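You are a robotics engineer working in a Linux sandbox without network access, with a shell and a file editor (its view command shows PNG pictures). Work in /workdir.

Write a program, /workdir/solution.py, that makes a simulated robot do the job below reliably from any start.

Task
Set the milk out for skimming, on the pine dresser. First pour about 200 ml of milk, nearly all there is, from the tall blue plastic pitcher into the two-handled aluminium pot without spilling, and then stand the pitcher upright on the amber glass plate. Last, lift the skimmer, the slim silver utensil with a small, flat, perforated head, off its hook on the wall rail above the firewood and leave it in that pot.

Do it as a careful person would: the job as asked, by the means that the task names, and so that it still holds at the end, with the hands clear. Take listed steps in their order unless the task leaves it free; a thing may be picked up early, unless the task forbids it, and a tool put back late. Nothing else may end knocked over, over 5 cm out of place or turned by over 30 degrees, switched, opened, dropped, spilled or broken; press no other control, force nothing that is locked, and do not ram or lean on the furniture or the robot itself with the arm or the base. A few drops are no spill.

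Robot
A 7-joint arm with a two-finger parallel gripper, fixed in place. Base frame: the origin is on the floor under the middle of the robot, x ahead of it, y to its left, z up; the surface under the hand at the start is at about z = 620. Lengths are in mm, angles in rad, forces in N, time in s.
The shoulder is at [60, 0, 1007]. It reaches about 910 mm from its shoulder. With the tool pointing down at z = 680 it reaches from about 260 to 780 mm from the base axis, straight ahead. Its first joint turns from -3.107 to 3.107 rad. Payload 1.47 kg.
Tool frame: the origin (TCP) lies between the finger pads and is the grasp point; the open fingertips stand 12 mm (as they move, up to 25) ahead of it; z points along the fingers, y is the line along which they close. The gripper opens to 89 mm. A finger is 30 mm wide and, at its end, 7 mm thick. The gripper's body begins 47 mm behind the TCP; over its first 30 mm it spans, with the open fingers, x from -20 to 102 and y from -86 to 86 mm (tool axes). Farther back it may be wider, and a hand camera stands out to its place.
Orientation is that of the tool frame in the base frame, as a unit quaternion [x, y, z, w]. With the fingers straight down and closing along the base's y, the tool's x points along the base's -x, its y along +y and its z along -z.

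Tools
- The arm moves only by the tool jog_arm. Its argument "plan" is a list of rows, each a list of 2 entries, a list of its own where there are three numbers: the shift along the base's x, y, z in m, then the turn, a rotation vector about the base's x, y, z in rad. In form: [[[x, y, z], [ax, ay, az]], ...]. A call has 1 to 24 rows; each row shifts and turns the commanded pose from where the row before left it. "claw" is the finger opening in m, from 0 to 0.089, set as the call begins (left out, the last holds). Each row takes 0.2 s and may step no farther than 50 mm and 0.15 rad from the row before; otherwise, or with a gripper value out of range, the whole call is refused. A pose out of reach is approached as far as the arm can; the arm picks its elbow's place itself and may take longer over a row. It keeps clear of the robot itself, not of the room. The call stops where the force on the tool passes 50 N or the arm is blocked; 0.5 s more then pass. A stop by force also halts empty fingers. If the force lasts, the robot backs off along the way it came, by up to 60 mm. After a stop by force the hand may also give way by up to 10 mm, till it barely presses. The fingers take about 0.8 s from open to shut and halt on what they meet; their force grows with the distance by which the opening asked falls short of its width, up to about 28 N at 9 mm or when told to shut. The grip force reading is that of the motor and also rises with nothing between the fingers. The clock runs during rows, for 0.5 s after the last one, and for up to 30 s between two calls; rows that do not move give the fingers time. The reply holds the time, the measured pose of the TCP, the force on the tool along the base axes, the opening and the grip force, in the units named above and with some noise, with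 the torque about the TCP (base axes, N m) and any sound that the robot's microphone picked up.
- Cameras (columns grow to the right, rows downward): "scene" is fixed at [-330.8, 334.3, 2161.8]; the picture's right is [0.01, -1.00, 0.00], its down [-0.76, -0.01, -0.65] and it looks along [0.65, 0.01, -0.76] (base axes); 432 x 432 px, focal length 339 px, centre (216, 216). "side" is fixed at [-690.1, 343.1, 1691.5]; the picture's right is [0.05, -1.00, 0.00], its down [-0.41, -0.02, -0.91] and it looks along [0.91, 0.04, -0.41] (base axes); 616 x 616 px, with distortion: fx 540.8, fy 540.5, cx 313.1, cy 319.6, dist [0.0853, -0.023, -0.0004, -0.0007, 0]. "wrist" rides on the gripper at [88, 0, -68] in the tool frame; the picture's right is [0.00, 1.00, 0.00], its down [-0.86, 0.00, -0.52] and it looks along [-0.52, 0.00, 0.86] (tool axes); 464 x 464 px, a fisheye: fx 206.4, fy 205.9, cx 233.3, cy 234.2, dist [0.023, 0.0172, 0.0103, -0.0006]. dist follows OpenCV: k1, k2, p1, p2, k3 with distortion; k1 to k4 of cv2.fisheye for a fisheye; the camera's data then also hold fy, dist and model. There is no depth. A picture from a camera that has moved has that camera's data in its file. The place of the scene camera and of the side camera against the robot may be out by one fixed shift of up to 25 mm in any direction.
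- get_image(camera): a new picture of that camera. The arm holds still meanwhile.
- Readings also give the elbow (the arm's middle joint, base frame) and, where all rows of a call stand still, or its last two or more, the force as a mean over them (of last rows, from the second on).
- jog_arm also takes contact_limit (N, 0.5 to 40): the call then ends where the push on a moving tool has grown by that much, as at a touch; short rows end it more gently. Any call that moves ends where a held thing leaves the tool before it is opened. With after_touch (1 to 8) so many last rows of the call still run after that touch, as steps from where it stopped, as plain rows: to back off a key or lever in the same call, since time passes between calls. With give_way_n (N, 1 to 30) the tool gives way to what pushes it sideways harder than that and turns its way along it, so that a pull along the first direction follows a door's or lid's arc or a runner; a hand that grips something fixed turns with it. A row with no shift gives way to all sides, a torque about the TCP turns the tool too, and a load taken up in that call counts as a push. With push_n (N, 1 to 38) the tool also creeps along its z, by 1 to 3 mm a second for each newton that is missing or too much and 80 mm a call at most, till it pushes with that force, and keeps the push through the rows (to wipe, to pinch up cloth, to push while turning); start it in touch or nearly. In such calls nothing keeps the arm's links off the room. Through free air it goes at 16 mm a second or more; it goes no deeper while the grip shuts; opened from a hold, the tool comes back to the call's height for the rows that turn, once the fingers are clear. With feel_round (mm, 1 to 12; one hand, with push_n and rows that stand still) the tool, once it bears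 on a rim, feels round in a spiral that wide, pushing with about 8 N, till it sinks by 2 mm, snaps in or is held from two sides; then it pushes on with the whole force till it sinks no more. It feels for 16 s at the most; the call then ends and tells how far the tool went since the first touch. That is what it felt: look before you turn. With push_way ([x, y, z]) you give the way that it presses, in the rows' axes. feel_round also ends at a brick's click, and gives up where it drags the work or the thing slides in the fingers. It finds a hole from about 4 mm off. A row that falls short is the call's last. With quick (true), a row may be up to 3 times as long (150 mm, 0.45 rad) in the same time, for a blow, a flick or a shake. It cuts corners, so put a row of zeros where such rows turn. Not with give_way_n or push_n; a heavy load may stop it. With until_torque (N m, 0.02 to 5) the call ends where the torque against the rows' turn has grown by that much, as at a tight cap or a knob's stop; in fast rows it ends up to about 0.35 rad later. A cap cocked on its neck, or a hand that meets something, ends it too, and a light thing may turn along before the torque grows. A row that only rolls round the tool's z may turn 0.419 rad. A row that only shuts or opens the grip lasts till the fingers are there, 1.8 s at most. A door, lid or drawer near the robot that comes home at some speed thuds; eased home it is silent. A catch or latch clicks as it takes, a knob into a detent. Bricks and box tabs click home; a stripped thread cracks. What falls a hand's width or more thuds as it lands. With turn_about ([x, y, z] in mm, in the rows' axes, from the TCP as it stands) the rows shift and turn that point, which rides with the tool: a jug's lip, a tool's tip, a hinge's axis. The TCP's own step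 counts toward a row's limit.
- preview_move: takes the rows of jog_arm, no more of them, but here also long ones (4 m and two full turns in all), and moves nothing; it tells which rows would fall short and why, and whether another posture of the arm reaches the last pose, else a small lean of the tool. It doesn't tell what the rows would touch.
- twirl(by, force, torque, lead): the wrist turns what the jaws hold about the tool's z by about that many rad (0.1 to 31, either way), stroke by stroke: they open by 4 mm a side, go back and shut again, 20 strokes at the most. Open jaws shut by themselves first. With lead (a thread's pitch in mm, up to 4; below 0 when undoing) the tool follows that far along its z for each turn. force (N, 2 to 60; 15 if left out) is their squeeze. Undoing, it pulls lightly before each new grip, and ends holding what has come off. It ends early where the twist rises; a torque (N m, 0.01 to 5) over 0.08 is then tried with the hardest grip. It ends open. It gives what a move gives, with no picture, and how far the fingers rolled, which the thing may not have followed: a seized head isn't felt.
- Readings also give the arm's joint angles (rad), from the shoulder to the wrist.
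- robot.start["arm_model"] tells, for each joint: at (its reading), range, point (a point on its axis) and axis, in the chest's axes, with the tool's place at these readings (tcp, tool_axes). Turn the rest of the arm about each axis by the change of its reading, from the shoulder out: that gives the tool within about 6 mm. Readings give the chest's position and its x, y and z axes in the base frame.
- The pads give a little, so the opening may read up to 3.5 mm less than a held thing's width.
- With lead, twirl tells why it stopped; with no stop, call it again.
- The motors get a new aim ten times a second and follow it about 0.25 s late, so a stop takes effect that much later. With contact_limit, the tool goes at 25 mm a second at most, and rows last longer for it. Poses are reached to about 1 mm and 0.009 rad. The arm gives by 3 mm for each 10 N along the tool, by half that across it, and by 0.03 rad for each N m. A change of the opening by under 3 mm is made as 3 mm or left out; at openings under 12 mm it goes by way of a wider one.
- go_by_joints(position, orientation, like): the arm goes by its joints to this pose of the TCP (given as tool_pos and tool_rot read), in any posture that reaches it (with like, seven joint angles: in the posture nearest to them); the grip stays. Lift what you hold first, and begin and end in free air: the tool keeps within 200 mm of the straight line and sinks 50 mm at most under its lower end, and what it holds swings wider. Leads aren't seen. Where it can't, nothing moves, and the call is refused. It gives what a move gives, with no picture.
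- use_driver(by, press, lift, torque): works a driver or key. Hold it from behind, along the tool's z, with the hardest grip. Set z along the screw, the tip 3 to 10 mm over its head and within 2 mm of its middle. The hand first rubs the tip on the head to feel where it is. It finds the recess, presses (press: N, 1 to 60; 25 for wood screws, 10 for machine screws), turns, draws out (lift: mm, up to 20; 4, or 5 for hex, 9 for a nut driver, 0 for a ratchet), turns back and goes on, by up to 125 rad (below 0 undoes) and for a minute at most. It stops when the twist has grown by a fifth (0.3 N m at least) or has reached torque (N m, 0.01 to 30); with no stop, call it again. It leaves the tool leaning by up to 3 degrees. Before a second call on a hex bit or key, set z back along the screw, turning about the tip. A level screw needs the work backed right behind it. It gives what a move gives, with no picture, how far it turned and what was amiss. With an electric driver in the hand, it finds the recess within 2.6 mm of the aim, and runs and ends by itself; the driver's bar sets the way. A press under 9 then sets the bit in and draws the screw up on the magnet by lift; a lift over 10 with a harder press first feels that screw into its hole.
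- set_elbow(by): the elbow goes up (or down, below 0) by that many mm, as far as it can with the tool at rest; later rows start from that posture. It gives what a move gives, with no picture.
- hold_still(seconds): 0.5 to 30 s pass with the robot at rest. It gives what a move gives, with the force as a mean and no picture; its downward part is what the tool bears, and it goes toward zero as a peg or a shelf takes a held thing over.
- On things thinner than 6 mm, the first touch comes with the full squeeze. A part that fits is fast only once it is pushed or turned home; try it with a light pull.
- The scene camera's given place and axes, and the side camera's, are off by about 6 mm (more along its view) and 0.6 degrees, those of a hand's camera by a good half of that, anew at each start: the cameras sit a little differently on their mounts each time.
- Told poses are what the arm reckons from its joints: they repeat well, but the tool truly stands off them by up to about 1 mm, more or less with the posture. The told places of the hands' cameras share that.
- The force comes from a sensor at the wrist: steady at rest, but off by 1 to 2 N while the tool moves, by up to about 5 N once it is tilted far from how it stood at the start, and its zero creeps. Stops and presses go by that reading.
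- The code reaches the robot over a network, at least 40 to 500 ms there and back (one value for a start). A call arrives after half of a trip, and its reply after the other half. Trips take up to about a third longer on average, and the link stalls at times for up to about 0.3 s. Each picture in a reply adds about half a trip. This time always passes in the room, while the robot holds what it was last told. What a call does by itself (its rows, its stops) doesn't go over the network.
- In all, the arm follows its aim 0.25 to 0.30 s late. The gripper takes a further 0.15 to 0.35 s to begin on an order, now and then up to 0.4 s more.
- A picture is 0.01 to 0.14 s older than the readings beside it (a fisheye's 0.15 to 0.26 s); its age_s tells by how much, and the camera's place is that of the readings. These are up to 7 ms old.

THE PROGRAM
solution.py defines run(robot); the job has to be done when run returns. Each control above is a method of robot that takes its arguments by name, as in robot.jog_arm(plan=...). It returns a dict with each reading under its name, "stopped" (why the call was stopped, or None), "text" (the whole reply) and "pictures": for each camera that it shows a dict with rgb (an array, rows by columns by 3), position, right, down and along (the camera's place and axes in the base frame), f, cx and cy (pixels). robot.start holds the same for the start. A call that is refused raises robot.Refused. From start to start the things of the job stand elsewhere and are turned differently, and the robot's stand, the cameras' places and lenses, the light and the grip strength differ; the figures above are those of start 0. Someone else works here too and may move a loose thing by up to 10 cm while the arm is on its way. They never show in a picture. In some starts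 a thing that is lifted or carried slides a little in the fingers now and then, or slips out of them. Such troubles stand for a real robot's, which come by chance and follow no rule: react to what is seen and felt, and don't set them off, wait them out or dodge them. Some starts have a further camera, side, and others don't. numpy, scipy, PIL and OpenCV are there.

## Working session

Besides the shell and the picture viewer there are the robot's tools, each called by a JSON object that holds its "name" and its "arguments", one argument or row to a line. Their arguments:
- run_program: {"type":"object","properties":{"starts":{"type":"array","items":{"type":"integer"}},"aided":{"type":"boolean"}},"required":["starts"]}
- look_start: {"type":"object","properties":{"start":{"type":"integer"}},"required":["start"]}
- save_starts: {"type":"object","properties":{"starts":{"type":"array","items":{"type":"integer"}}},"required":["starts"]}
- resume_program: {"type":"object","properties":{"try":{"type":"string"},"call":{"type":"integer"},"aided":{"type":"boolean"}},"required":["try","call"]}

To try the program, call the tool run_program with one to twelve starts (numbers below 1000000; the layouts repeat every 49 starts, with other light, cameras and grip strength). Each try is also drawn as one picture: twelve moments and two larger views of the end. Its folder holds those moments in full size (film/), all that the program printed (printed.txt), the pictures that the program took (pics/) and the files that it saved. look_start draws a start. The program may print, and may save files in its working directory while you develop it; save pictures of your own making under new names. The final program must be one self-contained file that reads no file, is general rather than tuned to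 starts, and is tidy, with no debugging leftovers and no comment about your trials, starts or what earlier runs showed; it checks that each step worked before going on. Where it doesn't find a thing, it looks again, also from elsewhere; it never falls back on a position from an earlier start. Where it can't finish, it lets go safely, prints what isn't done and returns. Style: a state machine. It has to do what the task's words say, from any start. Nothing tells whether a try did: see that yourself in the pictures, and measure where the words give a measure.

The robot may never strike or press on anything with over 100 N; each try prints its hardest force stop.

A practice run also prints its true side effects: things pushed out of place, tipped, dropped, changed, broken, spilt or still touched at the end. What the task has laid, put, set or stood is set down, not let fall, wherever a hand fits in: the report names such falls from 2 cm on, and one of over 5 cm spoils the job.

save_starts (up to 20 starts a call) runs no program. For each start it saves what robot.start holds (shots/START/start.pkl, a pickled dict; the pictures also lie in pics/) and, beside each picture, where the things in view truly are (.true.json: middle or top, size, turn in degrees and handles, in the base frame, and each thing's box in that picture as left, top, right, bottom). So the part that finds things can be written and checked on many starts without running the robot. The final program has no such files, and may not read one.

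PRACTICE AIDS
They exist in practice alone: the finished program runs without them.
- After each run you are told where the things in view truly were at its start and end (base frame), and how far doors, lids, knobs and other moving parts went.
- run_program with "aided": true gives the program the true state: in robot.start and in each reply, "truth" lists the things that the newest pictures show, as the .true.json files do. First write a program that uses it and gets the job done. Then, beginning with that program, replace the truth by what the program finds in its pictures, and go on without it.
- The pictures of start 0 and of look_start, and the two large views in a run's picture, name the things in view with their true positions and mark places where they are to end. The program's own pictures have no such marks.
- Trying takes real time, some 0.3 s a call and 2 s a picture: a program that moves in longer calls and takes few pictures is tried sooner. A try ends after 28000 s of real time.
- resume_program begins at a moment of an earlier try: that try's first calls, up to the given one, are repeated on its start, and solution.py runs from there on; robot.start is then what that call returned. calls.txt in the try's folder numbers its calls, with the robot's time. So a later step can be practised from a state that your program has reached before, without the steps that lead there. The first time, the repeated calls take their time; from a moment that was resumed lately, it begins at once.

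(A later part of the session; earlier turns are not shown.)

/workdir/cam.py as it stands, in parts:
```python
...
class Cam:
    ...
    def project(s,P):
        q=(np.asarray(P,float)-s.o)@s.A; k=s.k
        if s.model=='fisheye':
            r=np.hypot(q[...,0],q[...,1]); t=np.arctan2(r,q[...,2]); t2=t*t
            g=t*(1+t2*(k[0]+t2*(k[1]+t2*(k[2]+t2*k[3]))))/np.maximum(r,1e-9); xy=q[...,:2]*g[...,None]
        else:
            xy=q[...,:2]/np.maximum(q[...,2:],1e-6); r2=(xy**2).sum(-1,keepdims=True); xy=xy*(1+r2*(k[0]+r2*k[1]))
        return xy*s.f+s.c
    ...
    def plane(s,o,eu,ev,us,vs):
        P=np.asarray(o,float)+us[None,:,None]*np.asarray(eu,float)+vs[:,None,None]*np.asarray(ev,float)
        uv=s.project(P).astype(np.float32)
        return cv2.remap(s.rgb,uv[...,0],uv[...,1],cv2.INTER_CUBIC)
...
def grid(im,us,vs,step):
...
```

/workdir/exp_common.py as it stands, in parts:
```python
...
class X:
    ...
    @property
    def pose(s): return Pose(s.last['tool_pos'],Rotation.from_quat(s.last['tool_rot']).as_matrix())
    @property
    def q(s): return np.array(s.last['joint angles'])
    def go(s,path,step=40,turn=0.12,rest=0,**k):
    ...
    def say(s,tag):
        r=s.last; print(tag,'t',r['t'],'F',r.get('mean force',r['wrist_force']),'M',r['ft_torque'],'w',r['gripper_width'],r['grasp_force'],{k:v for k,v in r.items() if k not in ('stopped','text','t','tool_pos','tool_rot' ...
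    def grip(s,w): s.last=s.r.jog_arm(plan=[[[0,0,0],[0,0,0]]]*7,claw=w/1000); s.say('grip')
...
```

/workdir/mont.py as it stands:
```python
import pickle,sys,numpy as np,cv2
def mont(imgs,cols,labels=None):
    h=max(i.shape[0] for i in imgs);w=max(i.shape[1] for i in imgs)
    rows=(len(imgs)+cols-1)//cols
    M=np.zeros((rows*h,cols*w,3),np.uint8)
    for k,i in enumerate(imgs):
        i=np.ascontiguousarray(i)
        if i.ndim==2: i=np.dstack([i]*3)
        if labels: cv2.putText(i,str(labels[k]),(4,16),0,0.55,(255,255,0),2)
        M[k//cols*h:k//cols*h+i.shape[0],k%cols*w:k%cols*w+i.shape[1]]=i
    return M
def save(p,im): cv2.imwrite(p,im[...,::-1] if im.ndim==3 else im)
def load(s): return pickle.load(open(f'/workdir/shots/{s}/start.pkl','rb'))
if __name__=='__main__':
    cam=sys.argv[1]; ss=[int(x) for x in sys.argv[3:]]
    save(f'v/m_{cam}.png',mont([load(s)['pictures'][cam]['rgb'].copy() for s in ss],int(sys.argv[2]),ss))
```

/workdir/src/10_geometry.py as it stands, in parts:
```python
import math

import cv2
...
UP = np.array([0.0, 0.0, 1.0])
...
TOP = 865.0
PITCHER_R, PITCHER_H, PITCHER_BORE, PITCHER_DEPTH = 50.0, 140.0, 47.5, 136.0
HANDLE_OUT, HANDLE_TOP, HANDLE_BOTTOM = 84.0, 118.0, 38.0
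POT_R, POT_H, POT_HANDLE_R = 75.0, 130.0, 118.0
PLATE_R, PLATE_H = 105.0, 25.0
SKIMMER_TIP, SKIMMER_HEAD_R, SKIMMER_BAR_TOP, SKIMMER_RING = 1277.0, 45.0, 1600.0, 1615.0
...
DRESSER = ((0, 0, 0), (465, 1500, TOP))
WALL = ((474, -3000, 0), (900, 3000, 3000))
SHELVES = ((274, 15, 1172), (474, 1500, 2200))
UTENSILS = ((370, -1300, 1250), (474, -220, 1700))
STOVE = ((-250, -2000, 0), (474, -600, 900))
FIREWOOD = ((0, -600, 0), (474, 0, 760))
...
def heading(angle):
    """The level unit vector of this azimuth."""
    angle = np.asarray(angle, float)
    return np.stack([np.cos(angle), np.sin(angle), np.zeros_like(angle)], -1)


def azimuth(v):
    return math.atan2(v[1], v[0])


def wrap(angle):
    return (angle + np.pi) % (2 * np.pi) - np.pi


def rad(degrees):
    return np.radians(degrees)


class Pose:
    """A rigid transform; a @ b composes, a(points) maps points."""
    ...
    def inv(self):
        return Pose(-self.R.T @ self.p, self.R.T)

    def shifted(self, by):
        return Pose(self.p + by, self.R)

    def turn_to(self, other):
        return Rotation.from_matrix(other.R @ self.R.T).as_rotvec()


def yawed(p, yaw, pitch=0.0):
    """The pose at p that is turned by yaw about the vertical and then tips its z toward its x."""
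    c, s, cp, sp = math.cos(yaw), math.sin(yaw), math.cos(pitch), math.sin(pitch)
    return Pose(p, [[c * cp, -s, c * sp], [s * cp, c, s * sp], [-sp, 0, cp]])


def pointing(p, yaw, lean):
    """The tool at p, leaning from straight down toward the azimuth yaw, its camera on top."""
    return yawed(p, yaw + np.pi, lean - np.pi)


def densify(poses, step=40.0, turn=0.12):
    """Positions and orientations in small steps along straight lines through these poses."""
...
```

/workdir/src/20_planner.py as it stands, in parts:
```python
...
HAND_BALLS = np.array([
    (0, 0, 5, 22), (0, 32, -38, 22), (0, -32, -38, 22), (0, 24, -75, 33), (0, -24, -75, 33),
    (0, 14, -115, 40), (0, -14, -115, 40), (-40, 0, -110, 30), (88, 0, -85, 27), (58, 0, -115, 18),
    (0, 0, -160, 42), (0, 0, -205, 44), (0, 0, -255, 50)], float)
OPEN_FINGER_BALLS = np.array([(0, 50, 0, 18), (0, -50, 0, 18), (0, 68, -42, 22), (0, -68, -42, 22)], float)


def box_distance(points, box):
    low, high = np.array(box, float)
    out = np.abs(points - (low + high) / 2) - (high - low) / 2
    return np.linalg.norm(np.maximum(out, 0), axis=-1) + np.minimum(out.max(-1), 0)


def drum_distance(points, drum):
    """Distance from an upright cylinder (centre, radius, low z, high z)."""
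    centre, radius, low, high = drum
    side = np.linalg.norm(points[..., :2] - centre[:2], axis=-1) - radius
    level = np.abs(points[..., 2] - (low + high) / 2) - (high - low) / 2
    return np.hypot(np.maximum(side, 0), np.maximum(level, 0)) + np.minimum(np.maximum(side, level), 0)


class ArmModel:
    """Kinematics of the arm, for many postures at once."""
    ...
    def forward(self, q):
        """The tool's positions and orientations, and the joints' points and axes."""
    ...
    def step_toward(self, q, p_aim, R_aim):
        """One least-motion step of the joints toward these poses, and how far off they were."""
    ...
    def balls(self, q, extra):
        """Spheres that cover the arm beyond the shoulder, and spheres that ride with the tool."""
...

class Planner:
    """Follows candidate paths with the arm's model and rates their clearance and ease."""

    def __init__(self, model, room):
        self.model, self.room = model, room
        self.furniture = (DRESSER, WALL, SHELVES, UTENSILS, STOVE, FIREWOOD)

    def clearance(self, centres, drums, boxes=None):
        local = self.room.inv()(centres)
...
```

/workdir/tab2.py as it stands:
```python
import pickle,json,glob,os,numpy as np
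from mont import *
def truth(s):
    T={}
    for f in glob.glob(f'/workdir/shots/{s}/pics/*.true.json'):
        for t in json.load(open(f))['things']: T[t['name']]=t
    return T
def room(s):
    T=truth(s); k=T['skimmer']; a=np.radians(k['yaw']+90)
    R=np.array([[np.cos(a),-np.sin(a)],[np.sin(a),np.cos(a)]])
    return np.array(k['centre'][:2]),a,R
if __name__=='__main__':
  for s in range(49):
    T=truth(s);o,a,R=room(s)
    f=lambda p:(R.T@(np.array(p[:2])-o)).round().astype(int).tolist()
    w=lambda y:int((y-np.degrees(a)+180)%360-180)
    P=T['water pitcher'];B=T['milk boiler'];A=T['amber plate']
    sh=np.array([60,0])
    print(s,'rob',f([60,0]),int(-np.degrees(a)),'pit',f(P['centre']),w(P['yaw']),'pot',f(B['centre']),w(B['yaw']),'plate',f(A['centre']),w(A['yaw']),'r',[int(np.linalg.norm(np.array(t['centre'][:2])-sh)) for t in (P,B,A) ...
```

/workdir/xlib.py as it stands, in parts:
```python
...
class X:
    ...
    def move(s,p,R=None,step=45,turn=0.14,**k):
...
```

```bash
cd /workdir
python3 - <<'E'
import sys; sys.path.insert(0,'/workdir')
from cam import *; from mont import *; from tab2 import *
ims=[]
for s in (36,13,2):
    d=load(s); c=Cam(d['pictures']['side']); P=truth(s)['water pitcher']; h=np.radians(P['yaw']); e=np.array([np.cos(h),np.sin(h),0])
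    us=np.arange(-70,120,.4); vs=np.arange(170,-20,-.4)
    ims.append(grid(c.plane(np.array([*P['centre'][:2],865])-19.5*e,e,[0,0,1],us,vs),us,vs,20))
L=pickle.load(open('runs/004_start19/log.pkl','rb'))
mx=np.max([l['pic']['rgb'] for l in L[:8]],0)
c=Cam(L[0]['pic']); im=cv2.resize(mx,None,fx=4,fy=4,interpolation=cv2.INTER_CUBIC)
for sg in (1,-1):
    B=np.array([[x,sg*y,z] for x in(-15,15) for y in(44.4,51.4) for z in(-25,12)]); uv=c.project(B@L[0]['R'].T+L[0]['p'])
    for u in uv: cv2.circle(im,tuple(((u+.5)*4-.5).round().astype(int)),3,(0,255,0),-1)
ims+=[im[1000:1475,280:755],im[1000:1475,1140:1615]]
L=pickle.load(open('runs/005_start10/log.pkl','rb')); c=Cam(L[0]['pic']); us=np.arange(-140,140,.59)
ims.append(grid((255*(c.plane([600,418,890],[0,-1,0],[1,0,0],us,-us)/255)**.6).astype(np.uint8),us,-us,40))
save('v/a.png',mont(ims,3))
E
```

```text
(no output)
```

View /workdir/v/a.png

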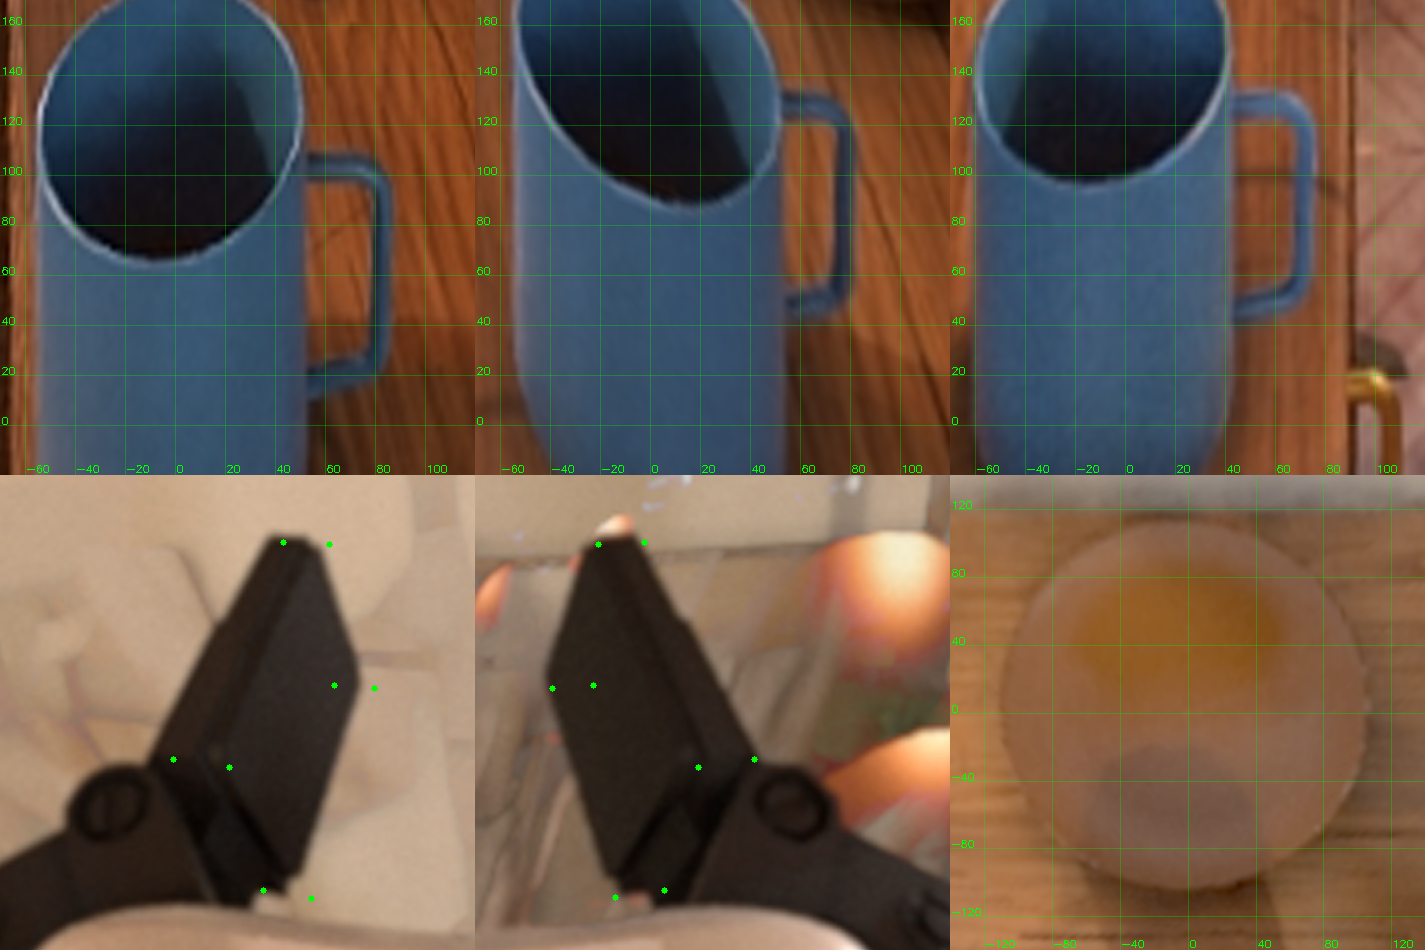

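```bash
cd /workdir; python3 - <<'E'
s=open('src/10_geometry.py').read()
s=s.replace("import math\n","import itertools\nimport math\nfrom collections import namedtuple\n")
s+='''

def ring(radius, z, count):
    return radius * heading(np.arange(count) * 2 * np.pi / count) + z * UP


def level(p, z):
    return np.array([p[0], p[1], z], float)


def apart(a, b):
    """The level distance between two points."""
    return math.hypot(a[0] - b[0], a[1] - b[1])


# The pitcher's frame stands in the middle of its foot, with x toward the handle. The skimmer's
# stands at the tip of its head, with z along the bar and x toward the wall as it hangs.
HANDLE_LINE = np.array([(r, 0, HANDLE_TOP) for r in (56, 63, 70, 77)]
                       + [(HANDLE_OUT, 0, z) for z in range(112, 40, -10)]
                       + [(r, 0, HANDLE_BOTTOM) for r in (77, 70, 63, 56)], float)
PITCHER_POINTS = np.concatenate([ring(PITCHER_R, z, 12) for z in (0, 45, 80, 110, PITCHER_H)]
                                + [HANDLE_LINE[3:13:3] + (5, 0, 0)])
SKIMMER_POINTS = np.array([(0, 0, z) for z in range(0, 360, 50)] + [(0, 45, 45), (0, -45, 45)], float)
'''
open('src/10_geometry.py','w').write(s)
s=open('src/20_planner.py').read()
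s=s[:s.index('class Planner')]
s=s.replace('''    """Distance from an upright cylinder (centre, radius, low z, high z)."""
    centre, radius, low, high = drum
    side = np.linalg.norm(points[..., :2] - centre[:2], axis=-1) - radius
    level = np.abs(points[..., 2] - (low + high) / 2) - (high - low) / 2
    return np.hypot(np.maximum(side, 0), np.maximum(level, 0)) + np.minimum(np.maximum(side, level), 0)
''','''    radius = np.linalg.norm(points[..., :2] - drum.centre[:2], axis=-1)
    side = np.maximum(radius - drum.outer, drum.inner - radius)
    above = np.maximum(points[..., 2] - drum.high, drum.low - points[..., 2])
    return np.hypot(np.maximum(side, 0), np.maximum(above, 0)) + np.minimum(np.maximum(side, above), 0)
''')
s=s.replace('''OPEN_FINGER_BALLS = np.array([(0, 50, 0, 18), (0, -50, 0, 18), (0, 68, -42, 22), (0, -68, -42, 22)], float)
''','''OPEN_HAND_BALLS = np.vstack([HAND_BALLS, (0, 50, 0, 18), (0, -50, 0, 18), (0, 66, -42, 22), (0, -66, -42, 22)])
FURNITURE = (DRESSER, WALL, SHELVES, UTENSILS, STOVE, FIREWOOD)
IMPOSSIBLE = 1000.0

# An upright tube (solid if its inner radius is negative).
Drum = namedtuple("Drum", "centre inner outer low high")
# What one leg of a path has to keep clear of, and with what: the hand's spheres and a load's points.
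Rules = namedtuple("Rules", "drums boxes balls load", defaults=(FURNITURE, HAND_BALLS, None))
# One way to do a step: a cost of its own, its legs (lists of poses) and what else describes it.
Option = namedtuple("Option", "cost legs info", defaults=(None,))
''')
s+='''def turns(a, b):
    """Straight paths from a to b, turning the short way and, in a wide turn, the long way too."""
    w = a.turn_to(b)
    angle = np.linalg.norm(w)
    if angle < 1.0:
        return [[a, b]]
    back = w * (1 - 2 * np.pi / angle)
    via = [Pose(a.p + t * (b.p - a.p), Rotation.from_rotvec(t * back).as_matrix() @ a.R) for t in (1 / 3, 2 / 3)]
    return [[a, b], [a, *via, b]]


class Planner:
    """Follows candidate paths with the arm's model and rates their clearance and ease."""

    def __init__(self, model, room):
        self.model, self.room = model, room

    def clearance(self, points, rules):
        local = self.room.inv()(points)
        return np.min([box_distance(local, b) for b in rules.boxes]
                      + [drum_distance(points, d) for d in rules.drums], 0)

    def rate(self, q, paths, rules):
        """The cost and the last posture of each path, begun in the postures q."""
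        dense = [densify(path, 30.0, 0.1) for path in paths]
        steps, q = np.array([len(p) for p, _ in dense]), q.copy()
        gap, load_gap, slack = np.full((3, len(q)), np.inf)
        speed, miss, travel = np.zeros((3, len(q)))
        failed = np.zeros(len(q), bool)
        for k in range(1, steps.max()):
            on = np.flatnonzero((steps > k) & ~failed)
            if not len(on):
                break
            p_aim, R_aim = (np.array([dense[i][part][k] for i in on]) for part in (0, 1))
            new = q[on]
            for _ in range(4):
                new, off = self.model.step_toward(new, p_aim, R_aim)
            moved = np.abs(new - q[on]).max(1)
            q[on] = new
            centres, radii = self.model.balls(new, rules.balls)
            gap[on] = np.minimum(gap[on], (self.clearance(centres, rules) - radii).min(1))
            if rules.load is not None:
                points = p_aim[:, None] + rules.load @ R_aim.transpose(0, 2, 1)
                load_gap[on] = np.minimum(load_gap[on], self.clearance(points, rules).min(1))
            to_limit = np.minimum(new - self.model.limits[:, 0], self.model.limits[:, 1] - new)
            slack[on] = np.minimum(slack[on], to_limit.min(1))
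            speed[on], miss[on] = np.maximum(speed[on], moved), np.maximum(miss[on], off)
            travel[on] += moved
            failed = (gap < 5) | (load_gap < 4) | (slack < 0.04) | (miss > 1.5)
        cost = (0.1 * travel + (np.maximum(0, 40 - gap) / 12) ** 2 + (np.maximum(0, 16 - load_gap) / 5) ** 2
                + (np.maximum(0, 0.4 - slack) / 0.14) ** 2 + (np.maximum(0, speed - 0.17) / 0.07) ** 2)
        return cost + IMPOSSIBLE * failed, q

    def rank(self, q0, options, rules):
        """The possible options, cheapest first, each with its whole cost and its last posture."""
        cost, q = np.array([o.cost for o in options], float), np.tile(q0, (len(options), 1))
        for leg, leg_rules in enumerate(rules):
            on = np.flatnonzero(cost < IMPOSSIBLE)
            if len(on):
                more, q[on] = self.rate(q[on], [options[i].legs[leg] for i in on], leg_rules)
                cost[on] += more
        return [(options[i]._replace(cost=cost[i]), q[i]) for i in np.argsort(cost) if cost[i] < IMPOSSIBLE]

    def routes(self, a, b):
        """Paths from a to b: straight ones, and ones by way of the open air in front of the wall."""
        paths = turns(a, b)
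        middle = self.room.inv()((a.p + b.p) / 2)
        for x, rise, lean in itertools.product((40, 160), (0, 130), (25, 60)):
            p = self.room((x, middle[1], max(middle[2], 1200) + rise))
            via = pointing(p, azimuth(p - self.model.shoulder), rad(lean))
            paths += [first + [b] for first in turns(a, via)]
        return paths
'''
open('src/20_planner.py','w').write(s)
E
cat > src/40_arm.py <<'E'


# ---------------------------------------------------------------- the robot

STILL = [[0, 0, 0], [0, 0, 0]]


class Trouble(Exception):
    """A step has not worked."""


class Arm:
    """The robot's controls, with its latest readings."""

    def __init__(self, robot):
        self.robot, self.reply = robot, robot.start
        self.mount_error = np.zeros(3)

    @property
    def pose(self):
        return Pose(self.reply["tool_pos"], Rotation.from_quat(self.reply["tool_rot"]).as_matrix())

    @property
    def joints(self):
        return np.array(self.reply["joint angles"], float)

    @property
    def opening(self):
        return self.reply["gripper_width"]

    def jog(self, rows, **options):
        """Sends the rows; False if the arm was stopped on its way."""
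        for i in range(0, len(rows), 24):
            self.reply = self.robot.jog_arm(plan=rows[i:i + 24], **options)
            if self.reply["stopped"]:
                return False
        return True

    def attempt(self, path, step=40.0, turn=0.12, **options):
        """Moves through these poses, by at most step (mm) and turn (rad) a row; False if stopped."""
        p, R = densify([self.pose, *path], step, turn)
        spins = Rotation.from_matrix(R[1:] @ R[:-1].transpose(0, 2, 1)).as_rotvec()
        return self.jog([[d.tolist(), w.tolist()] for d, w in zip(np.diff(p, axis=0) / 1000, spins)], **options)

    def follow(self, path, step=40.0, turn=0.12, **options):
        if not self.attempt(path, step, turn, **options):
            raise Trouble(f"the arm stopped: {self.reply['stopped']}")

    def settle(self, goal):
        """Takes out what is left of the error after a move."""
        if np.linalg.norm(self.pose.p - goal.p) > 0.8 or np.linalg.norm(self.pose.turn_to(goal)) > 0.008:
            self.follow([goal], 10.0, 0.05)

    def set_opening(self, mm):
        self.jog([STILL] * 6, claw=mm / 1000)

    def wait(self, seconds):
        self.reply = self.robot.hold_still(seconds=seconds)

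    def load(self, count):
        """The downward force on the tool. Its offset changes with each move, so many are averaged."""
        forces = []
        for i in range(count):
            self.jog([[[0, 0, 0.001 * (-1) ** i], [0, 0, 0]]] + [STILL] * 3)
            forces.append(-self.reply.get("mean force", self.reply["wrist_force"])[2])
        return float(np.mean(forces))

    def look(self, camera="wrist"):
        picture = self.robot.get_image(camera=camera)["pictures"][camera]
        return View(picture, self.pose, self.opening, self.mount_error) if camera == "wrist" else View(picture)
E
cat > src/50_job.py <<'E'


# ---------------------------------------------------------------- grips and paths

MILK_ML, NEWTON_PER_ML = 200.0, 0.0101
RIM_DEPTH, CARRY_HEIGHT, HOVER = 20.0, 45.0, 55.0
WEIGH_TILT = 55.0
# By tilt (degrees): how far the lip stays short of the pot's middle, and how high over its rim.
LIP_PATH = np.array([(0, 140, 57), (30, 108, 57), (45, 78, 57), (60, 32, 57), (75, 27, 47), (90, 22, 33),
                     (110, 15, 33)], float)
# The ring's way off its hook: out from the wall, up, and the skimmer's swing (degrees).
UNHOOK_PATH = ((0, 7, 3), (12, 11, 15), (19, 18, 28), (23, 30, 33), (30, 44, 33), (70, 50, 25))


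def rim_grip(around, side, lean):
    """The tool in the pitcher's frame, pinching its wall from above."""
    radius = PITCHER_R - 2.8 - 4.0 * abs(lean)
    return pointing(radius * heading(around) + (PITCHER_H - RIM_DEPTH) * UP, around + side * np.pi / 2, lean)


def handle_grip(lean):
    """The tool in the pitcher's frame, pinching the upper corner of its handle."""
    return pointing((HANDLE_OUT + 2, 0, HANDLE_TOP - 3), np.pi, lean)


class Pour(namedtuple("Pour", "aim way lip extra")):
    """Tipping the pitcher toward the azimuth way, over the place lip of its rim, into a pot at aim."""

    def pitcher(self, tilt):
        short, over = (np.interp(tilt, LIP_PATH[:, 0], LIP_PATH[:, k]) for k in (1, 2))
        lip = level(self.aim, TOP + POT_H + over + self.extra * np.clip(tilt / 90, 0, 1)) - short * heading(self.way)
        return yawed(lip, self.way, rad(tilt)) @ yawed((-PITCHER_R, 0, -PITCHER_H), -self.lip)

    def path(self, grip, first, last, every=5.0):
        tilts = np.linspace(first, last, math.ceil(abs(last - first) / every) + 1)
        return [self.pitcher(t) @ grip for t in tilts]


def leaning_skimmer(pot, way, lean):
    """The skimmer with its tip on the pot's floor and its bar on the rim, leaning toward way."""
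    depth = POT_H - 5
    back = depth * math.tan(lean) + 8 / math.cos(lean) - (POT_R - 2)
    return yawed(level(pot, TOP + 7) - back * heading(way), way, lean)


# ---------------------------------------------------------------- the job

class Job:
    """A state machine: each state is a method that does one step, checks it and names the next."""

    def __init__(self, robot):
        self.robot, self.arm, self.model = robot, Arm(robot), ArmModel(robot.start)
        self.room = self.planner = None
        self.pitcher = self.pot = self.plate = self.skimmer = None
        self.holding = self.grip = self.put_back = self.pouring = None
        self.poured = 0.0
        self.done = {"pour the milk": False, "stand the pitcher on the plate": False,
                     "leave the skimmer in the pot": False}

    def run(self):
        state, troubles = self.find_room, 0
        while state:
            try:
                state = state()
            except (Trouble, self.robot.Refused) as trouble:
                print(f"{state.__name__}: {trouble}")
                raise

    # ---- helpers

    def toward(self, degrees):
        """The azimuth that lies this far to the left of the way to the wall."""
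        return azimuth(self.room.R[:, 0]) + rad(degrees)

    def drums(self, pitcher=True):
        """The loose things on the dresser, as obstacles."""
        drums = []
        if self.pot is not None:
            drums += [Drum(self.pot, POT_R - 4, POT_R, TOP, TOP + POT_H),
                      Drum(self.pot, POT_R, POT_HANDLE_R, TOP + 95, TOP + POT_H - 6)]
        if self.plate is not None:
            drums.append(Drum(self.plate, -100, PLATE_R + 4, TOP, TOP + PLATE_H))
        if pitcher and self.pitcher is not None:
            foot = self.pitcher.p[2]
            drums += [Drum(self.pitcher.p, -100, PITCHER_R, foot, foot + PITCHER_H),
                      Drum(self.pitcher((70, 0, 0)), -100, 20, foot + HANDLE_BOTTOM, foot + HANDLE_TOP + 5)]
        return drums

    def choose(self, options, rules, what):
        ranked = self.planner.rank(self.arm.joints, options, rules)
        if not ranked:
            raise Trouble(f"no clear way {what}")
        return ranked[0][0]

    def travel(self, goals, what, **options):
        """Takes the empty hand to one of these poses, the first ones being preferred."""
        ways = [Option(0.3 * i, [path]) for i, goal in enumerate(goals)
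                for path in self.planner.routes(self.arm.pose, goal)]
        way = self.choose(ways, [Rules(self.drums(), balls=OPEN_HAND_BALLS)], what)
        self.arm.follow(way.legs[0][1:], **options)

    def look_down_at(self, place, height):
        """A picture from about straight above this place."""
        out = azimuth(place - self.model.shoulder)
        goals = []
        for turn, lean in itertools.product((0, -35, 35, -70), (32, 45)):
            pose = pointing((0, 0, 0), out + rad(turn), rad(lean))
            goals.append(pose.shifted(level(place, height) - pose(CAMERA_AT)))
        self.travel(goals, "to look from above", claw=0.089)
        return self.arm.look()

    def lower(self, goal, early, beyond):
        """Lowers the load to the pose goal and on till it touches; returns how high over goal that was."""
        self.arm.follow([goal.shifted(early * UP)], 12.0, 0.06)
        self.arm.attempt([goal.shifted(-beyond * UP)], 2.5, contact_limit=2.5)
        return self.arm.pose.p[2] - goal.p[2]

    def check_hold(self, low, high):
        if not low <= self.arm.opening <= high:
            raise Trouble(f"the fingers stand {self.arm.opening:.1f} mm apart")

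    # ---- states

    def find_room(self):
        self.room = locate_room(self.robot.start)
        self.planner = Planner(self.model, self.room)
        return self.survey

    def survey(self):
        goals = [pointing(self.room((10, 260, 1190)), self.toward(turn), rad(lean))
                 for turn, lean in ((20, 32), (45, 32), (0, 32), (20, 45))]
        self.travel(goals, "to look at the dresser", claw=0.089)
        view = self.arm.look()
        self.pitcher, self.pot, self.plate = find_pitcher(view), find_pot(view), find_plate(view)
        return self.take_by_rim

    def pours(self, start, grip):
        """The ways to pour with this grip, from the tool's pose start."""
        around, camera = azimuth(grip.p), grip.R[:, 0]
        side = np.sign(camera @ heading(around + np.pi / 2))
        options = []
        for gap, way, (aside, extra) in itertools.product((120, 145, 105, 170), range(-135, -14, 15),
                                                          ((0, 0), (18, 0), (0, 20), (18, 20))):
            lip = around - side * rad(gap)
            if abs(wrap(lip)) < rad(50):
                continue
            pour = Pour(self.pot - aside * self.room.R[:, 0], self.toward(way), lip, extra)
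            tipping = pour.path(grip, 0, 90, 15.0)
            options += [Option(0.06 * (aside + extra), [path, tipping], pour) for path in turns(start, tipping[0])]
        return options

    def carry_rules(self, grip):
        return Rules(self.drums(pitcher=False), load=grip.inv()(PITCHER_POINTS))

    def plan_rim_grip(self):
        options = []
        for around, side, lean in itertools.product(range(45, 316, 15), (1, -1), (0, 12, -12, 22, -22)):
            grip = rim_grip(rad(around), side, rad(lean))
            goal = self.pitcher @ grip
            options += [Option((lean / 10) ** 2, [path, [path[-1], goal, goal.shifted(CARRY_HEIGHT * UP)]], grip)
                        for path in turns(self.arm.pose, goal.shifted((HOVER + 10) * UP))]
        rules = [Rules(self.drums(), balls=OPEN_HAND_BALLS), Rules(self.drums(pitcher=False))]
        best = None
        for option, q in self.planner.rank(self.arm.joints, options, rules)[:40]:
            if best and best.cost < option.cost + 3:
                break
            pours = self.planner.rank(q, self.pours(option.legs[1][-1], option.info), [self.carry_rules(option.info)] * 2)
            if pours and (not best or option.cost + pours[0][0].cost < best.cost):
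                best = option._replace(cost=option.cost + pours[0][0].cost)
        if not best:
            raise Trouble("no clear way to take the pitcher and pour")
        return best

    def take_by_rim(self):
        self.pitcher = find_pitcher(self.look_down_at(self.pitcher.p, TOP + 390))
        plan = self.plan_rim_grip()
        self.arm.follow(plan.legs[0][1:], claw=0.05)
        seen = find_pitcher(self.arm.look())
        if apart(seen.p, self.pitcher.p) > 7:
            self.pitcher = seen
            return self.take_by_rim
        goal = plan.legs[1][1]
        self.arm.follow([goal], 10.0, contact_limit=6)
        self.arm.set_opening(0)
        self.check_hold(2.0, 13.0)
        self.holding, self.grip, self.put_back = "pitcher", plan.info, self.pitcher
        self.arm.look()
        self.arm.follow([goal.shifted(CARRY_HEIGHT * UP)], 10.0)
        self.check_hold(2.0, 13.0)
        self.arm.look()
        return self.bring_to_pot

    def bring_to_pot(self):
        plan = self.choose(self.pours(self.arm.pose, self.grip), [self.carry_rules(self.grip)] * 2, "to pour")
        self.pouring = plan.info
        self.arm.follow(plan.legs[0][1:], 20.0, 0.1)
        self.arm.look()
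        self.check_hold(2.0, 13.0)
        self.arm.follow(self.pouring.path(self.grip, 0, WEIGH_TILT)[1:], 20.0, 0.09)
        pot = find_pot(self.arm.look())
        self.check_hold(2.0, 13.0)
        if apart(pot, self.pot) > 15:
            self.pot = pot
            self.arm.follow(self.pouring.path(self.grip, WEIGH_TILT, 0)[1:], 20.0, 0.09)
            return self.bring_to_pot
        return self.pour

    def tip_to(self, tilt):
        """Tips the pitcher slowly this far, lets the milk run and tips it back."""
        self.arm.follow(self.pouring.path(self.grip, WEIGH_TILT, 64, 3.0)[1:], 20.0, 0.06)
        self.arm.follow(self.pouring.path(self.grip, 64, tilt, 0.6)[1:], 20.0, 0.03)
        self.arm.wait(4.0)
        self.arm.follow(self.pouring.path(self.grip, tilt, WEIGH_TILT, 2.5)[1:], 20.0, 0.06)

    def pour(self):
        self.tip_to(88)
        self.arm.follow(self.pouring.path(self.grip, WEIGH_TILT, 0)[1:], 20.0, 0.09)
        self.done["pour the milk"] = True
        return self.park

    def park(self):
        """Stands the pitcher on the dresser with its handle to the room: only a flat hand fits under the shelf."""
        self.arm.look()
        self.check_hold(2.0, 13.0)
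        old = self.room.inv()(self.put_back.p)
        options = []
        for dx, dy, turn in itertools.product((0, -30, 30, 60), (0, -40, 40, -80), (10, -5, 25, 40)):
            spot = self.room(level((max(old[0] + dx, 70), old[1] + dy), TOP))
            free = min(apart(spot, self.pot) - POT_HANDLE_R, apart(spot, self.plate) - PLATE_R) - PITCHER_R
            if free < 5:
                continue
            pitcher = yawed(spot, self.toward(180 + turn))
            goal, handle = pitcher @ self.grip, pitcher @ handle_grip(rad(62))
            cost = apart(spot, self.put_back.p) / 60 + (max(0, 35 - free) / 15) ** 2 + abs(turn - 10) / 30
            cost += max(0, 50 - self.planner.clearance(handle(HAND_BALLS[:, :3]), Rules(self.drums(False))).min() + 40) / 20
            options += [Option(cost, [path, [path[-1], goal, goal.shifted((HOVER + 10) * UP)]], pitcher)
                        for path in turns(self.arm.pose, goal.shifted(CARRY_HEIGHT * UP))]
        plan = self.choose(options, [self.carry_rules(self.grip), Rules(self.drums(pitcher=False))], "to set the pitcher down")
        self.arm.follow(plan.legs[0][1:], 25.0, 0.12)
        self.lower(plan.legs[1][1], 12, 8)
        self.arm.set_opening(40)
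        self.holding, self.pitcher = None, plan.info
        self.arm.follow([plan.legs[1][2]], 15.0)
        return self.take_by_handle

    def stands(self, start, grip):
        """The ways to stand the pitcher on the plate with this grip, from the tool's pose start."""
        options = []
        for turn, short in itertools.product(range(-15, 61, 15), (0, 8)):
            goal = yawed(level(self.plate, TOP + 7) - short * self.room.R[:, 0], self.toward(180 + turn)) @ grip
            over, back = goal.shifted(30 * UP), goal.shifted(-60 * goal.R[:, 2] + 5 * UP)
            before = goal.shifted(38 * UP - 110 * heading(self.toward(turn)))
            options.append(Option(short / 6, [[start, before, over], [over, goal, back]]))
        return options

    def take_by_handle(self):
        self.pitcher = find_pitcher(self.look_down_at(self.pitcher.p, TOP + 390))
        options = []
        for lean in (62, 55, 70, 78):
            grip = handle_grip(rad(lean))
            goal = self.pitcher @ grip
            near, lifted = goal.shifted(-HOVER * goal.R[:, 2]), goal.shifted(CARRY_HEIGHT * UP)
            for via in (0, 60):
                approach = [self.arm.pose, near.shifted(via * UP - 0.5 * via * goal.R[:, 2]), near]
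                options += [Option(o.cost + abs(lean - 62) / 20, [approach, [near, goal, lifted], *o.legs], grip)
                            for o in self.stands(lifted, grip)]
        free = Rules(self.drums(pitcher=False))
        plan = self.choose(options, [Rules(self.drums()), free, free, free], "to take the handle")
        self.arm.follow(plan.legs[0][1:], claw=0.045)
        seen = find_pitcher(self.arm.look())
        if apart(seen.p, self.pitcher.p) > 7:
            self.pitcher = seen
            return self.take_by_handle
        _, goal, lifted = plan.legs[1]
        self.arm.follow([goal], 10.0, contact_limit=6)
        self.arm.set_opening(0)
        self.check_hold(4.0, 14.0)
        self.holding, self.grip, self.put_back = "pitcher", plan.info, self.pitcher
        self.arm.look()
        self.arm.follow([lifted], 10.0)
        self.check_hold(4.0, 14.0)
        self.arm.look()
        return self.stand_on_plate

    def stand_on_plate(self):
        rules = [self.carry_rules(self.grip), Rules(self.drums(pitcher=False))]
        plan = self.choose(self.stands(self.arm.pose, self.grip), rules, "to the plate")
        for pose in plan.legs[0][1:]:
            self.arm.follow([pose], 20.0, 0.1)
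            plate = find_plate(self.arm.look())
            self.check_hold(4.0, 14.0)
            if apart(plate, self.plate) > 8:
                self.plate = plate
                return self.stand_on_plate
        _, goal, back = plan.legs[1]
        self.lower(goal, 12, 10)
        self.arm.set_opening(40)
        self.holding, self.pitcher = None, goal @ self.grip.inv()
        self.arm.follow([back], 12.0)
        self.arm.look()
        self.arm.follow([back.shifted(-70 * self.room.R[:, 0])], 25.0)
        self.done["stand the pitcher on the plate"] = True
        return self.find_skimmer

    def find_skimmer(self):
        goals = [pointing(self.room((x, y, z)), self.toward(turn), rad(lean))
                 for x, y, z, turn, lean in ((170, -470, 1440, -10, 100), (170, -470, 1440, -10, 80), (130, -420, 1420, -20, 95))]
        self.travel(goals, "to look at the rail", claw=0.089)
        self.skimmer = find_skimmer(self.arm.look())
        return self.take_skimmer

    def unhooking(self, grip):
        ring_at = self.skimmer((0, 0, SKIMMER_RING - SKIMMER_TIP))
        return [Pose(ring_at, self.skimmer.R) @ yawed((-out, 0, up), 0, rad(swing))
                @ Pose((0, 0, SKIMMER_TIP - SKIMMER_RING)) @ grip for out, up, swing in UNHOOK_PATH]

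    def take_skimmer(self):
        options = []
        for height, lean, turn in itertools.product(range(270, 169, -10), range(70, 121, 10), (0, -10, -18)):
            grip = pointing((0, 0, height), 0, rad(lean)) @ Pose((0, 0, -8))
            goal = self.skimmer @ yawed((0, 0, 0), rad(turn)) @ grip
            near = goal.shifted(-70 * goal.R[:, 2])
            cost = ((270 - height) / 45) ** 2 + ((lean - 70) / 35) ** 2 + (turn / 14) ** 2
            twisted = yawed((0, 0, 0), rad(turn)) @ grip
            options.append(Option(cost, [[self.arm.pose, near], [near, goal, *self.unhooking(twisted)]], (grip, twisted)))
        plan = self.choose(options, [Rules([], balls=OPEN_HAND_BALLS), Rules([], (WALL, SHELVES))], "to take the skimmer")
        near, goal, *off_hook = plan.legs[1]
        self.arm.follow([near])
        self.arm.look()
        self.arm.follow([goal], 12.0, claw=0.05)
        self.arm.settle(goal)
        self.arm.look()
        self.arm.set_opening(0)
        self.check_hold(9.0, 22.0)
        self.holding, self.grip = "skimmer", plan.info[0]
        self.arm.look()
        self.arm.follow(off_hook, 6.0, 0.04, contact_limit=6)
        self.check_hold(9.0, 22.0)
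        self.arm.look()
        return self.bring_skimmer

    def insertions(self):
        """The ways to lean the held skimmer in the pot: (cost, poses from over the pot to its floor)."""
        for way, lean in itertools.product(range(-30, 181, 15), (42, 36, 30)):
            rest = leaning_skimmer(self.pot, self.toward(way), rad(lean))
            inside = yawed(level(self.pot, TOP + 60) - 15 * heading(self.toward(way)), self.toward(way), rad(20))
            above = yawed(level(self.pot, TOP + POT_H + 30), self.toward(way), rad(20))
            near = rest.shifted(14 * UP + 3 * heading(self.toward(way)))
            yield (42 - lean) / 6, [p @ self.grip for p in (above, inside, near, rest)]

    def bring_skimmer(self):
        away = self.arm.pose.shifted(-70 * self.room.R[:, 0] - 30 * UP)
        load = self.grip.inv()(SKIMMER_POINTS)
        options = []
        for cost, tail in self.insertions():
            back = tail[-1].shifted(-50 * tail[-1].R[:, 2] + 15 * UP)
            for x, z in itertools.product((60, 170), (1330, 1430)):
                tip = self.room((x, -120, z - self.grip.p[2]))
                middle = Rotation.from_rotvec(away.turn_to(tail[0]) / 2).as_matrix() @ away.R
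                via = Pose(level(tip, z), middle)
                options.append(Option(cost, [[self.arm.pose, away], [away, via, tail[0].shifted(25 * UP), tail[0]], tail + [back]]))
        rules = [Rules([], (WALL, SHELVES)), Rules(self.drums(), load=load), Rules(self.drums())]
        plan = self.choose(options, rules, "to the pot")
        self.arm.follow(plan.legs[0][1:] + plan.legs[1][1:], 30.0, 0.1)
        pot = find_pot(self.arm.look())
        self.check_hold(9.0, 22.0)
        _, inside, near, rest, back = plan.legs[2]
        self.arm.follow([inside], 15.0, 0.06)
        self.arm.look()
        self.lower(rest, 14, 12)
        self.arm.look()
        self.arm.set_opening(40)
        self.holding = None
        self.arm.follow([back], 12.0)
        self.arm.look()
        self.look_down_at(self.pot, TOP + 450)
        self.done["leave the skimmer in the pot"] = True
        return None


def run(robot):
    Job(robot).run()
E
cat > aided_vision.py <<'E'

# ---- practice only: the true state in place of vision
import pickle
CAMERA_AT=np.array([88.,0,-68])
TRUTH={}; LOG=[]
class View:
    def __init__(s,picture,tool=None,opening=None,mount_error=None): s.picture=picture
def note(reply):
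    for t in reply.get('truth') or []:
        o=TRUTH.get(t['name']); TRUTH[t['name']]=t
def locate_room(start):
    note(start); k=TRUTH['skimmer']; return yawed((*k['centre'][:2],0),rad(k['yaw']+90))@Pose((-402,520,0))
def find_pitcher(v):
    t=TRUTH['water pitcher']; h=rad(t['yaw']); return yawed(level(t['centre'],t['foot_top_z'][0])-19.5*heading(h),h)
def find_pot(v): return level(TRUTH['milk boiler']['centre'],TOP)
def find_plate(v): return level(TRUTH['amber plate']['centre'],TOP)
def find_skimmer(v):
    t=TRUTH['skimmer']; return yawed(level(t['centre'],SKIMMER_TIP),rad(t['yaw']+90))
E
cat > mock.py <<'E'
"""Kinematic stand-in for the robot: checks the planning on the saved layouts."""
import sys,time,io,contextlib
G={}
exec(''.join(open(f).read() for f in ['src/10_geometry.py','src/20_planner.py','aided_vision.py','src/40_arm.py','src/50_job.py']),G); globals().update(G)
import tab2
from mont import load
np.set_printoptions(precision=2,suppress=True,linewidth=170)
class Mock:
    class Refused(Exception): pass
    def __init__(s,n):
        s.start=load(n); s.start['truth']=list(tab2.truth(n).values()); s.m=ArmModel(s.start); s.q=np.array(s.m.at)[None]; s.w=89; s.calls=0; s.pics=0
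    def rep(s,**k):
        p,R,_,_=s.m.forward(s.q); s.calls+=1
        return {'tool_pos':p[0],'tool_rot':Rotation.from_matrix(R[0]).as_quat(),'joint angles':s.q[0],'gripper_width':s.w,'stopped':None,'wrist_force':[0,0,0],**k}
    def jog_arm(s,plan,claw=None,**k):
        if claw is not None: s.w=claw*1000 or 10
        p,R,_,_=s.m.forward(s.q)
        for d,w in plan:
            assert np.linalg.norm(d)<=.05 and np.linalg.norm(w)<=.15
            for _ in range(3):
                p=p+np.array(d)*1000/3; R=Rotation.from_rotvec(np.array(w)/3).as_matrix()@R
                for _ in range(2): s.q,off=s.m.step_toward(s.q,p,R)
        return s.rep()
    def hold_still(s,seconds): return s.rep()
    def get_image(s,camera): s.pics+=1; return {'pictures':{camera:None}}
class J(Job):
    def choose(s,o,r,what):
        c=Job.choose(s,o,r,what); s.out.append(f'{what.split()[1][:4]}{what.split()[-1][:3]} {c.cost:.0f}'); return c
    def plan_rim_grip(s):
        c=Job.plan_rim_grip(s); s.out.append(f'RIM {c.cost:.0f} lean{np.degrees(np.arccos(-c.info.R[2,2])):.0f}'); return c
    def park(s):
        n=Job.park(s); G['TRUTH']['water pitcher']=dict(centre=s.pitcher((19.5,0,70)),yaw=np.degrees(azimuth(s.pitcher.R[:,0])),foot_top_z=[TOP,0]); return n
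    def bring_skimmer(s):
        s.out.append(f'[h{s.grip.p[2]:.0f} l{np.degrees(np.arccos(-s.grip.R[2,2])):.0f}]'); return Job.bring_skimmer(s)
if __name__=='__main__':
  for n in [int(x) for x in sys.argv[1:]] or range(49):
    t0=time.time(); r=Mock(n); G['TRUTH'].clear(); j=J(r); j.out=[]
    try:
        with contextlib.redirect_stdout(io.StringIO()): j.run()
    except Trouble as e: j.out.append('FAIL '+str(e)+str(r.q[0]))
    print(n,' '.join(j.out),f'{time.time()-t0:.0f}s',flush=True)
E
export OMP_NUM_THREADS=1; (python3 mock.py $(seq 0 24) > m1.txt 2>&1 & python3 mock.py $(seq 25 48) > m2.txt 2>&1; wait); cat m1.txt m2.txt | cut -c1-210
```

```text
0 lookdre 0 lookabo 0 RIM 5 lean0 pourpou 1 FAIL no clear way to set the pitcher down[-0.2  -0.72  1.41  1.76  0.7   1.53 -0.97] 2s
1 lookdre 0 lookabo 0 RIM 8 lean12 pourpou 3 FAIL no clear way to set the pitcher down[ 0.31  0.63  0.95  1.29 -0.54  1.26  0.17] 2s
2 lookdre 0 lookabo 0 RIM 7 lean12 pourpou 2 setdow 1 lookabo 0 takehan 3 thepla 1 lookrai 0 takeski 16 [h166 l120] FAIL no clear way to the pot[ 1.6  -1.05 -1.    1.07 -0.94  0.65 -0.26] 4s
3 lookdre 0 lookabo 0 RIM 6 lean0 pourpou 2 FAIL no clear way to set the pitcher down[-1.58 -0.77  2.13  1.03  0.63  1.62 -0.82] 2s
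4 lookdre 0 lookabo 0 RIM 5 lean0 pourpou 2 setdow 0 lookabo 0 takehan 3 thepla 1 lookrai 0 takeski 12 [h206 l120] FAIL no clear way to the pot[ 1.31 -0.66 -1.31  1.16 -0.28  0.42 -0.47] 8s
5 lookdre 0 lookabo 0 RIM 6 lean12 pourpou 1 setdow 0 lookabo 0 takehan 3 thepla 1 lookrai 0 takeski 12 [h177 l110] FAIL no clear way to the pot[ 1.46 -0.8  -1.07  1.18 -0.79  0.71 -0.08] 5s
6 lookdre 0 lookabo 0 RIM 6 lean0 pourpou 3 setdow 0 lookabo 0 takehan 4 thepla 1 lookrai 0 takeski 11 [h177 l110] FAIL no clear way to the pot[ 1.44 -0.96 -0.89  1.15 -0.94  0.88 -0.12] 5s
7 lookdre 0 lookabo 0 RIM 4 lean0 pourpou 1 setdow 1 lookabo 1 takehan 3 thepla 1 lookrai 0 takeski 10 [h197 l110] thepot 5 lookabo 0 6s
8 lookdre 0 lookabo 0 RIM 5 lean0 pourpou 2 setdow 0 lookabo 0 takehan 3 thepla 1 lookrai 0 takeski 14 [h176 l120] FAIL no clear way to the pot[ 1.27 -0.58 -1.48  1.15  0.22  0.44 -0.85] 3s
9 lookdre 0 lookabo 0 RIM 5 lean0 pourpou 1 setdow 1 lookabo 0 takehan 3 thepla 1 lookrai 0 takeski 13 [h186 l120] FAIL no clear way to the pot[ 1.27 -0.7  -1.28  1.17 -0.01  0.52 -0.67] 3s
10 lookdre 0 lookabo 0 RIM 4 lean0 pourpou 1 setdow 2 lookabo 1 takehan 3 thepla 1 lookrai 0 takeski 18 [h186 l120] FAIL no clear way to the pot[ 1.63 -0.27 -2.3   1.01  1.01  0.65 -1.16] 3s
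11 lookdre 0 lookabo 0 RIM 4 lean0 pourpou 1 setdow 0 lookabo 0 takehan 3 thepla 1 lookrai 0 takeski 15 [h176 l120] FAIL no clear way to the pot[ 1.32 -0.76 -1.31  1.15 -0.29  0.44 -0.56] 3s
12 lookdre 0 lookabo 0 RIM 5 lean0 pourpou 1 setdow 0 lookabo 1 takehan 22 thepla 7 lookrai 1 takeski 15 [h166 l120] FAIL no clear way to the pot[-0.08  0.22 -0.07  1.03  1.39  0.79 -1.29] 3s
13 lookdre 0 lookabo 0 RIM 6 lean0 pourpou 2 FAIL no clear way to set the pitcher down[ 0.17  0.69 -0.14  0.87  0.09  1.58 -0.46] 2s
14 lookdre 0 lookabo 0 RIM 6 lean0 pourpou 3 setdow 0 lookabo 0 takehan 3 thepla 1 lookrai 0 takeski 15 [h176 l120] FAIL no clear way to the pot[ 1.27 -0.62 -1.45  1.15  0.11  0.43 -0.79] 8s
15 lookdre 0 lookabo 0 RIM 5 lean0 pourpou 1 setdow 0 lookabo 1 takehan 3 thepla 1 lookrai 0 takeski 11 [h206 l120] thepot 13 lookabo 0 4s
16 lookdre 0 lookabo 0 RIM 5 lean0 pourpou 1 FAIL no clear way to set the pitcher down[ 0.41 -0.51  0.62  2.24  0.3   1.34 -0.68] 2s
17 lookdre 0 lookabo 0 RIM 5 lean0 pourpou 1 setdow 2 lookabo 0 takehan 7 thepla 3 lookrai 0 takeski 15 [h166 l120] FAIL no clear way to the pot[ 0.11  0.23 -0.33  1.03  1.47  0.83 -1.29] 4s
18 lookdre 0 lookabo 0 RIM 5 lean0 pourpou 1 setdow 1 lookabo 0 takehan 3 thepla 1 lookrai 0 takeski 15 [h176 l120] FAIL no clear way to the pot[ 1.3  -0.71 -1.36  1.15 -0.14  0.43 -0.65] 4s
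19 lookdre 0 lookabo 0 RIM 5 lean0 pourpou 2 FAIL no clear way to set the pitcher down[ 0.1   0.26  1.1   1.68 -0.24  1.34 -0.33] 2s
20 lookdre 0 lookabo 0 RIM 4 lean0 pourpou 1 setdow 0 lookabo 0 takehan 5 thepla 1 lookrai 0 takeski 13 [h167 l110] FAIL no clear way to the pot[ 0.72 -0.99 -0.9   1.13 -1.21  0.86 -0.05] 4s
21 lookdre 0 lookabo 0 RIM 4 lean0 pourpou 1 setdow 1 lookabo 1 takehan 5 thepla 1 lookrai 0 takeski 14 [h177 l110] FAIL no clear way to the pot[ 1.33 -0.15 -2.02  1.12  0.81  0.74 -0.94] 5s
22 lookdre 0 lookabo 0 RIM 8 lean12 pourpou 3 setdow 1 lookabo 1 takehan 3 thepla 1 lookrai 0 takeski 8 [h217 l110] thepot 1 lookabo 0 5s
23 lookdre 0 lookabo 0 RIM 4 lean0 pourpou 1 setdow 1 lookabo 0 takehan 3 thepla 1 lookrai 0 takeski 14 [h176 l120] FAIL no clear way to the pot[ 1.26 -0.52 -1.55  1.14  0.38  0.45 -0.93] 3s
24 lookdre 0 lookabo 0 RIM 5 lean0 pourpou 1 setdow 0 lookabo 0 takehan 4 thepla 1 lookrai 0 takeski 13 [h206 l120] thepot 16 lookabo 0 5s
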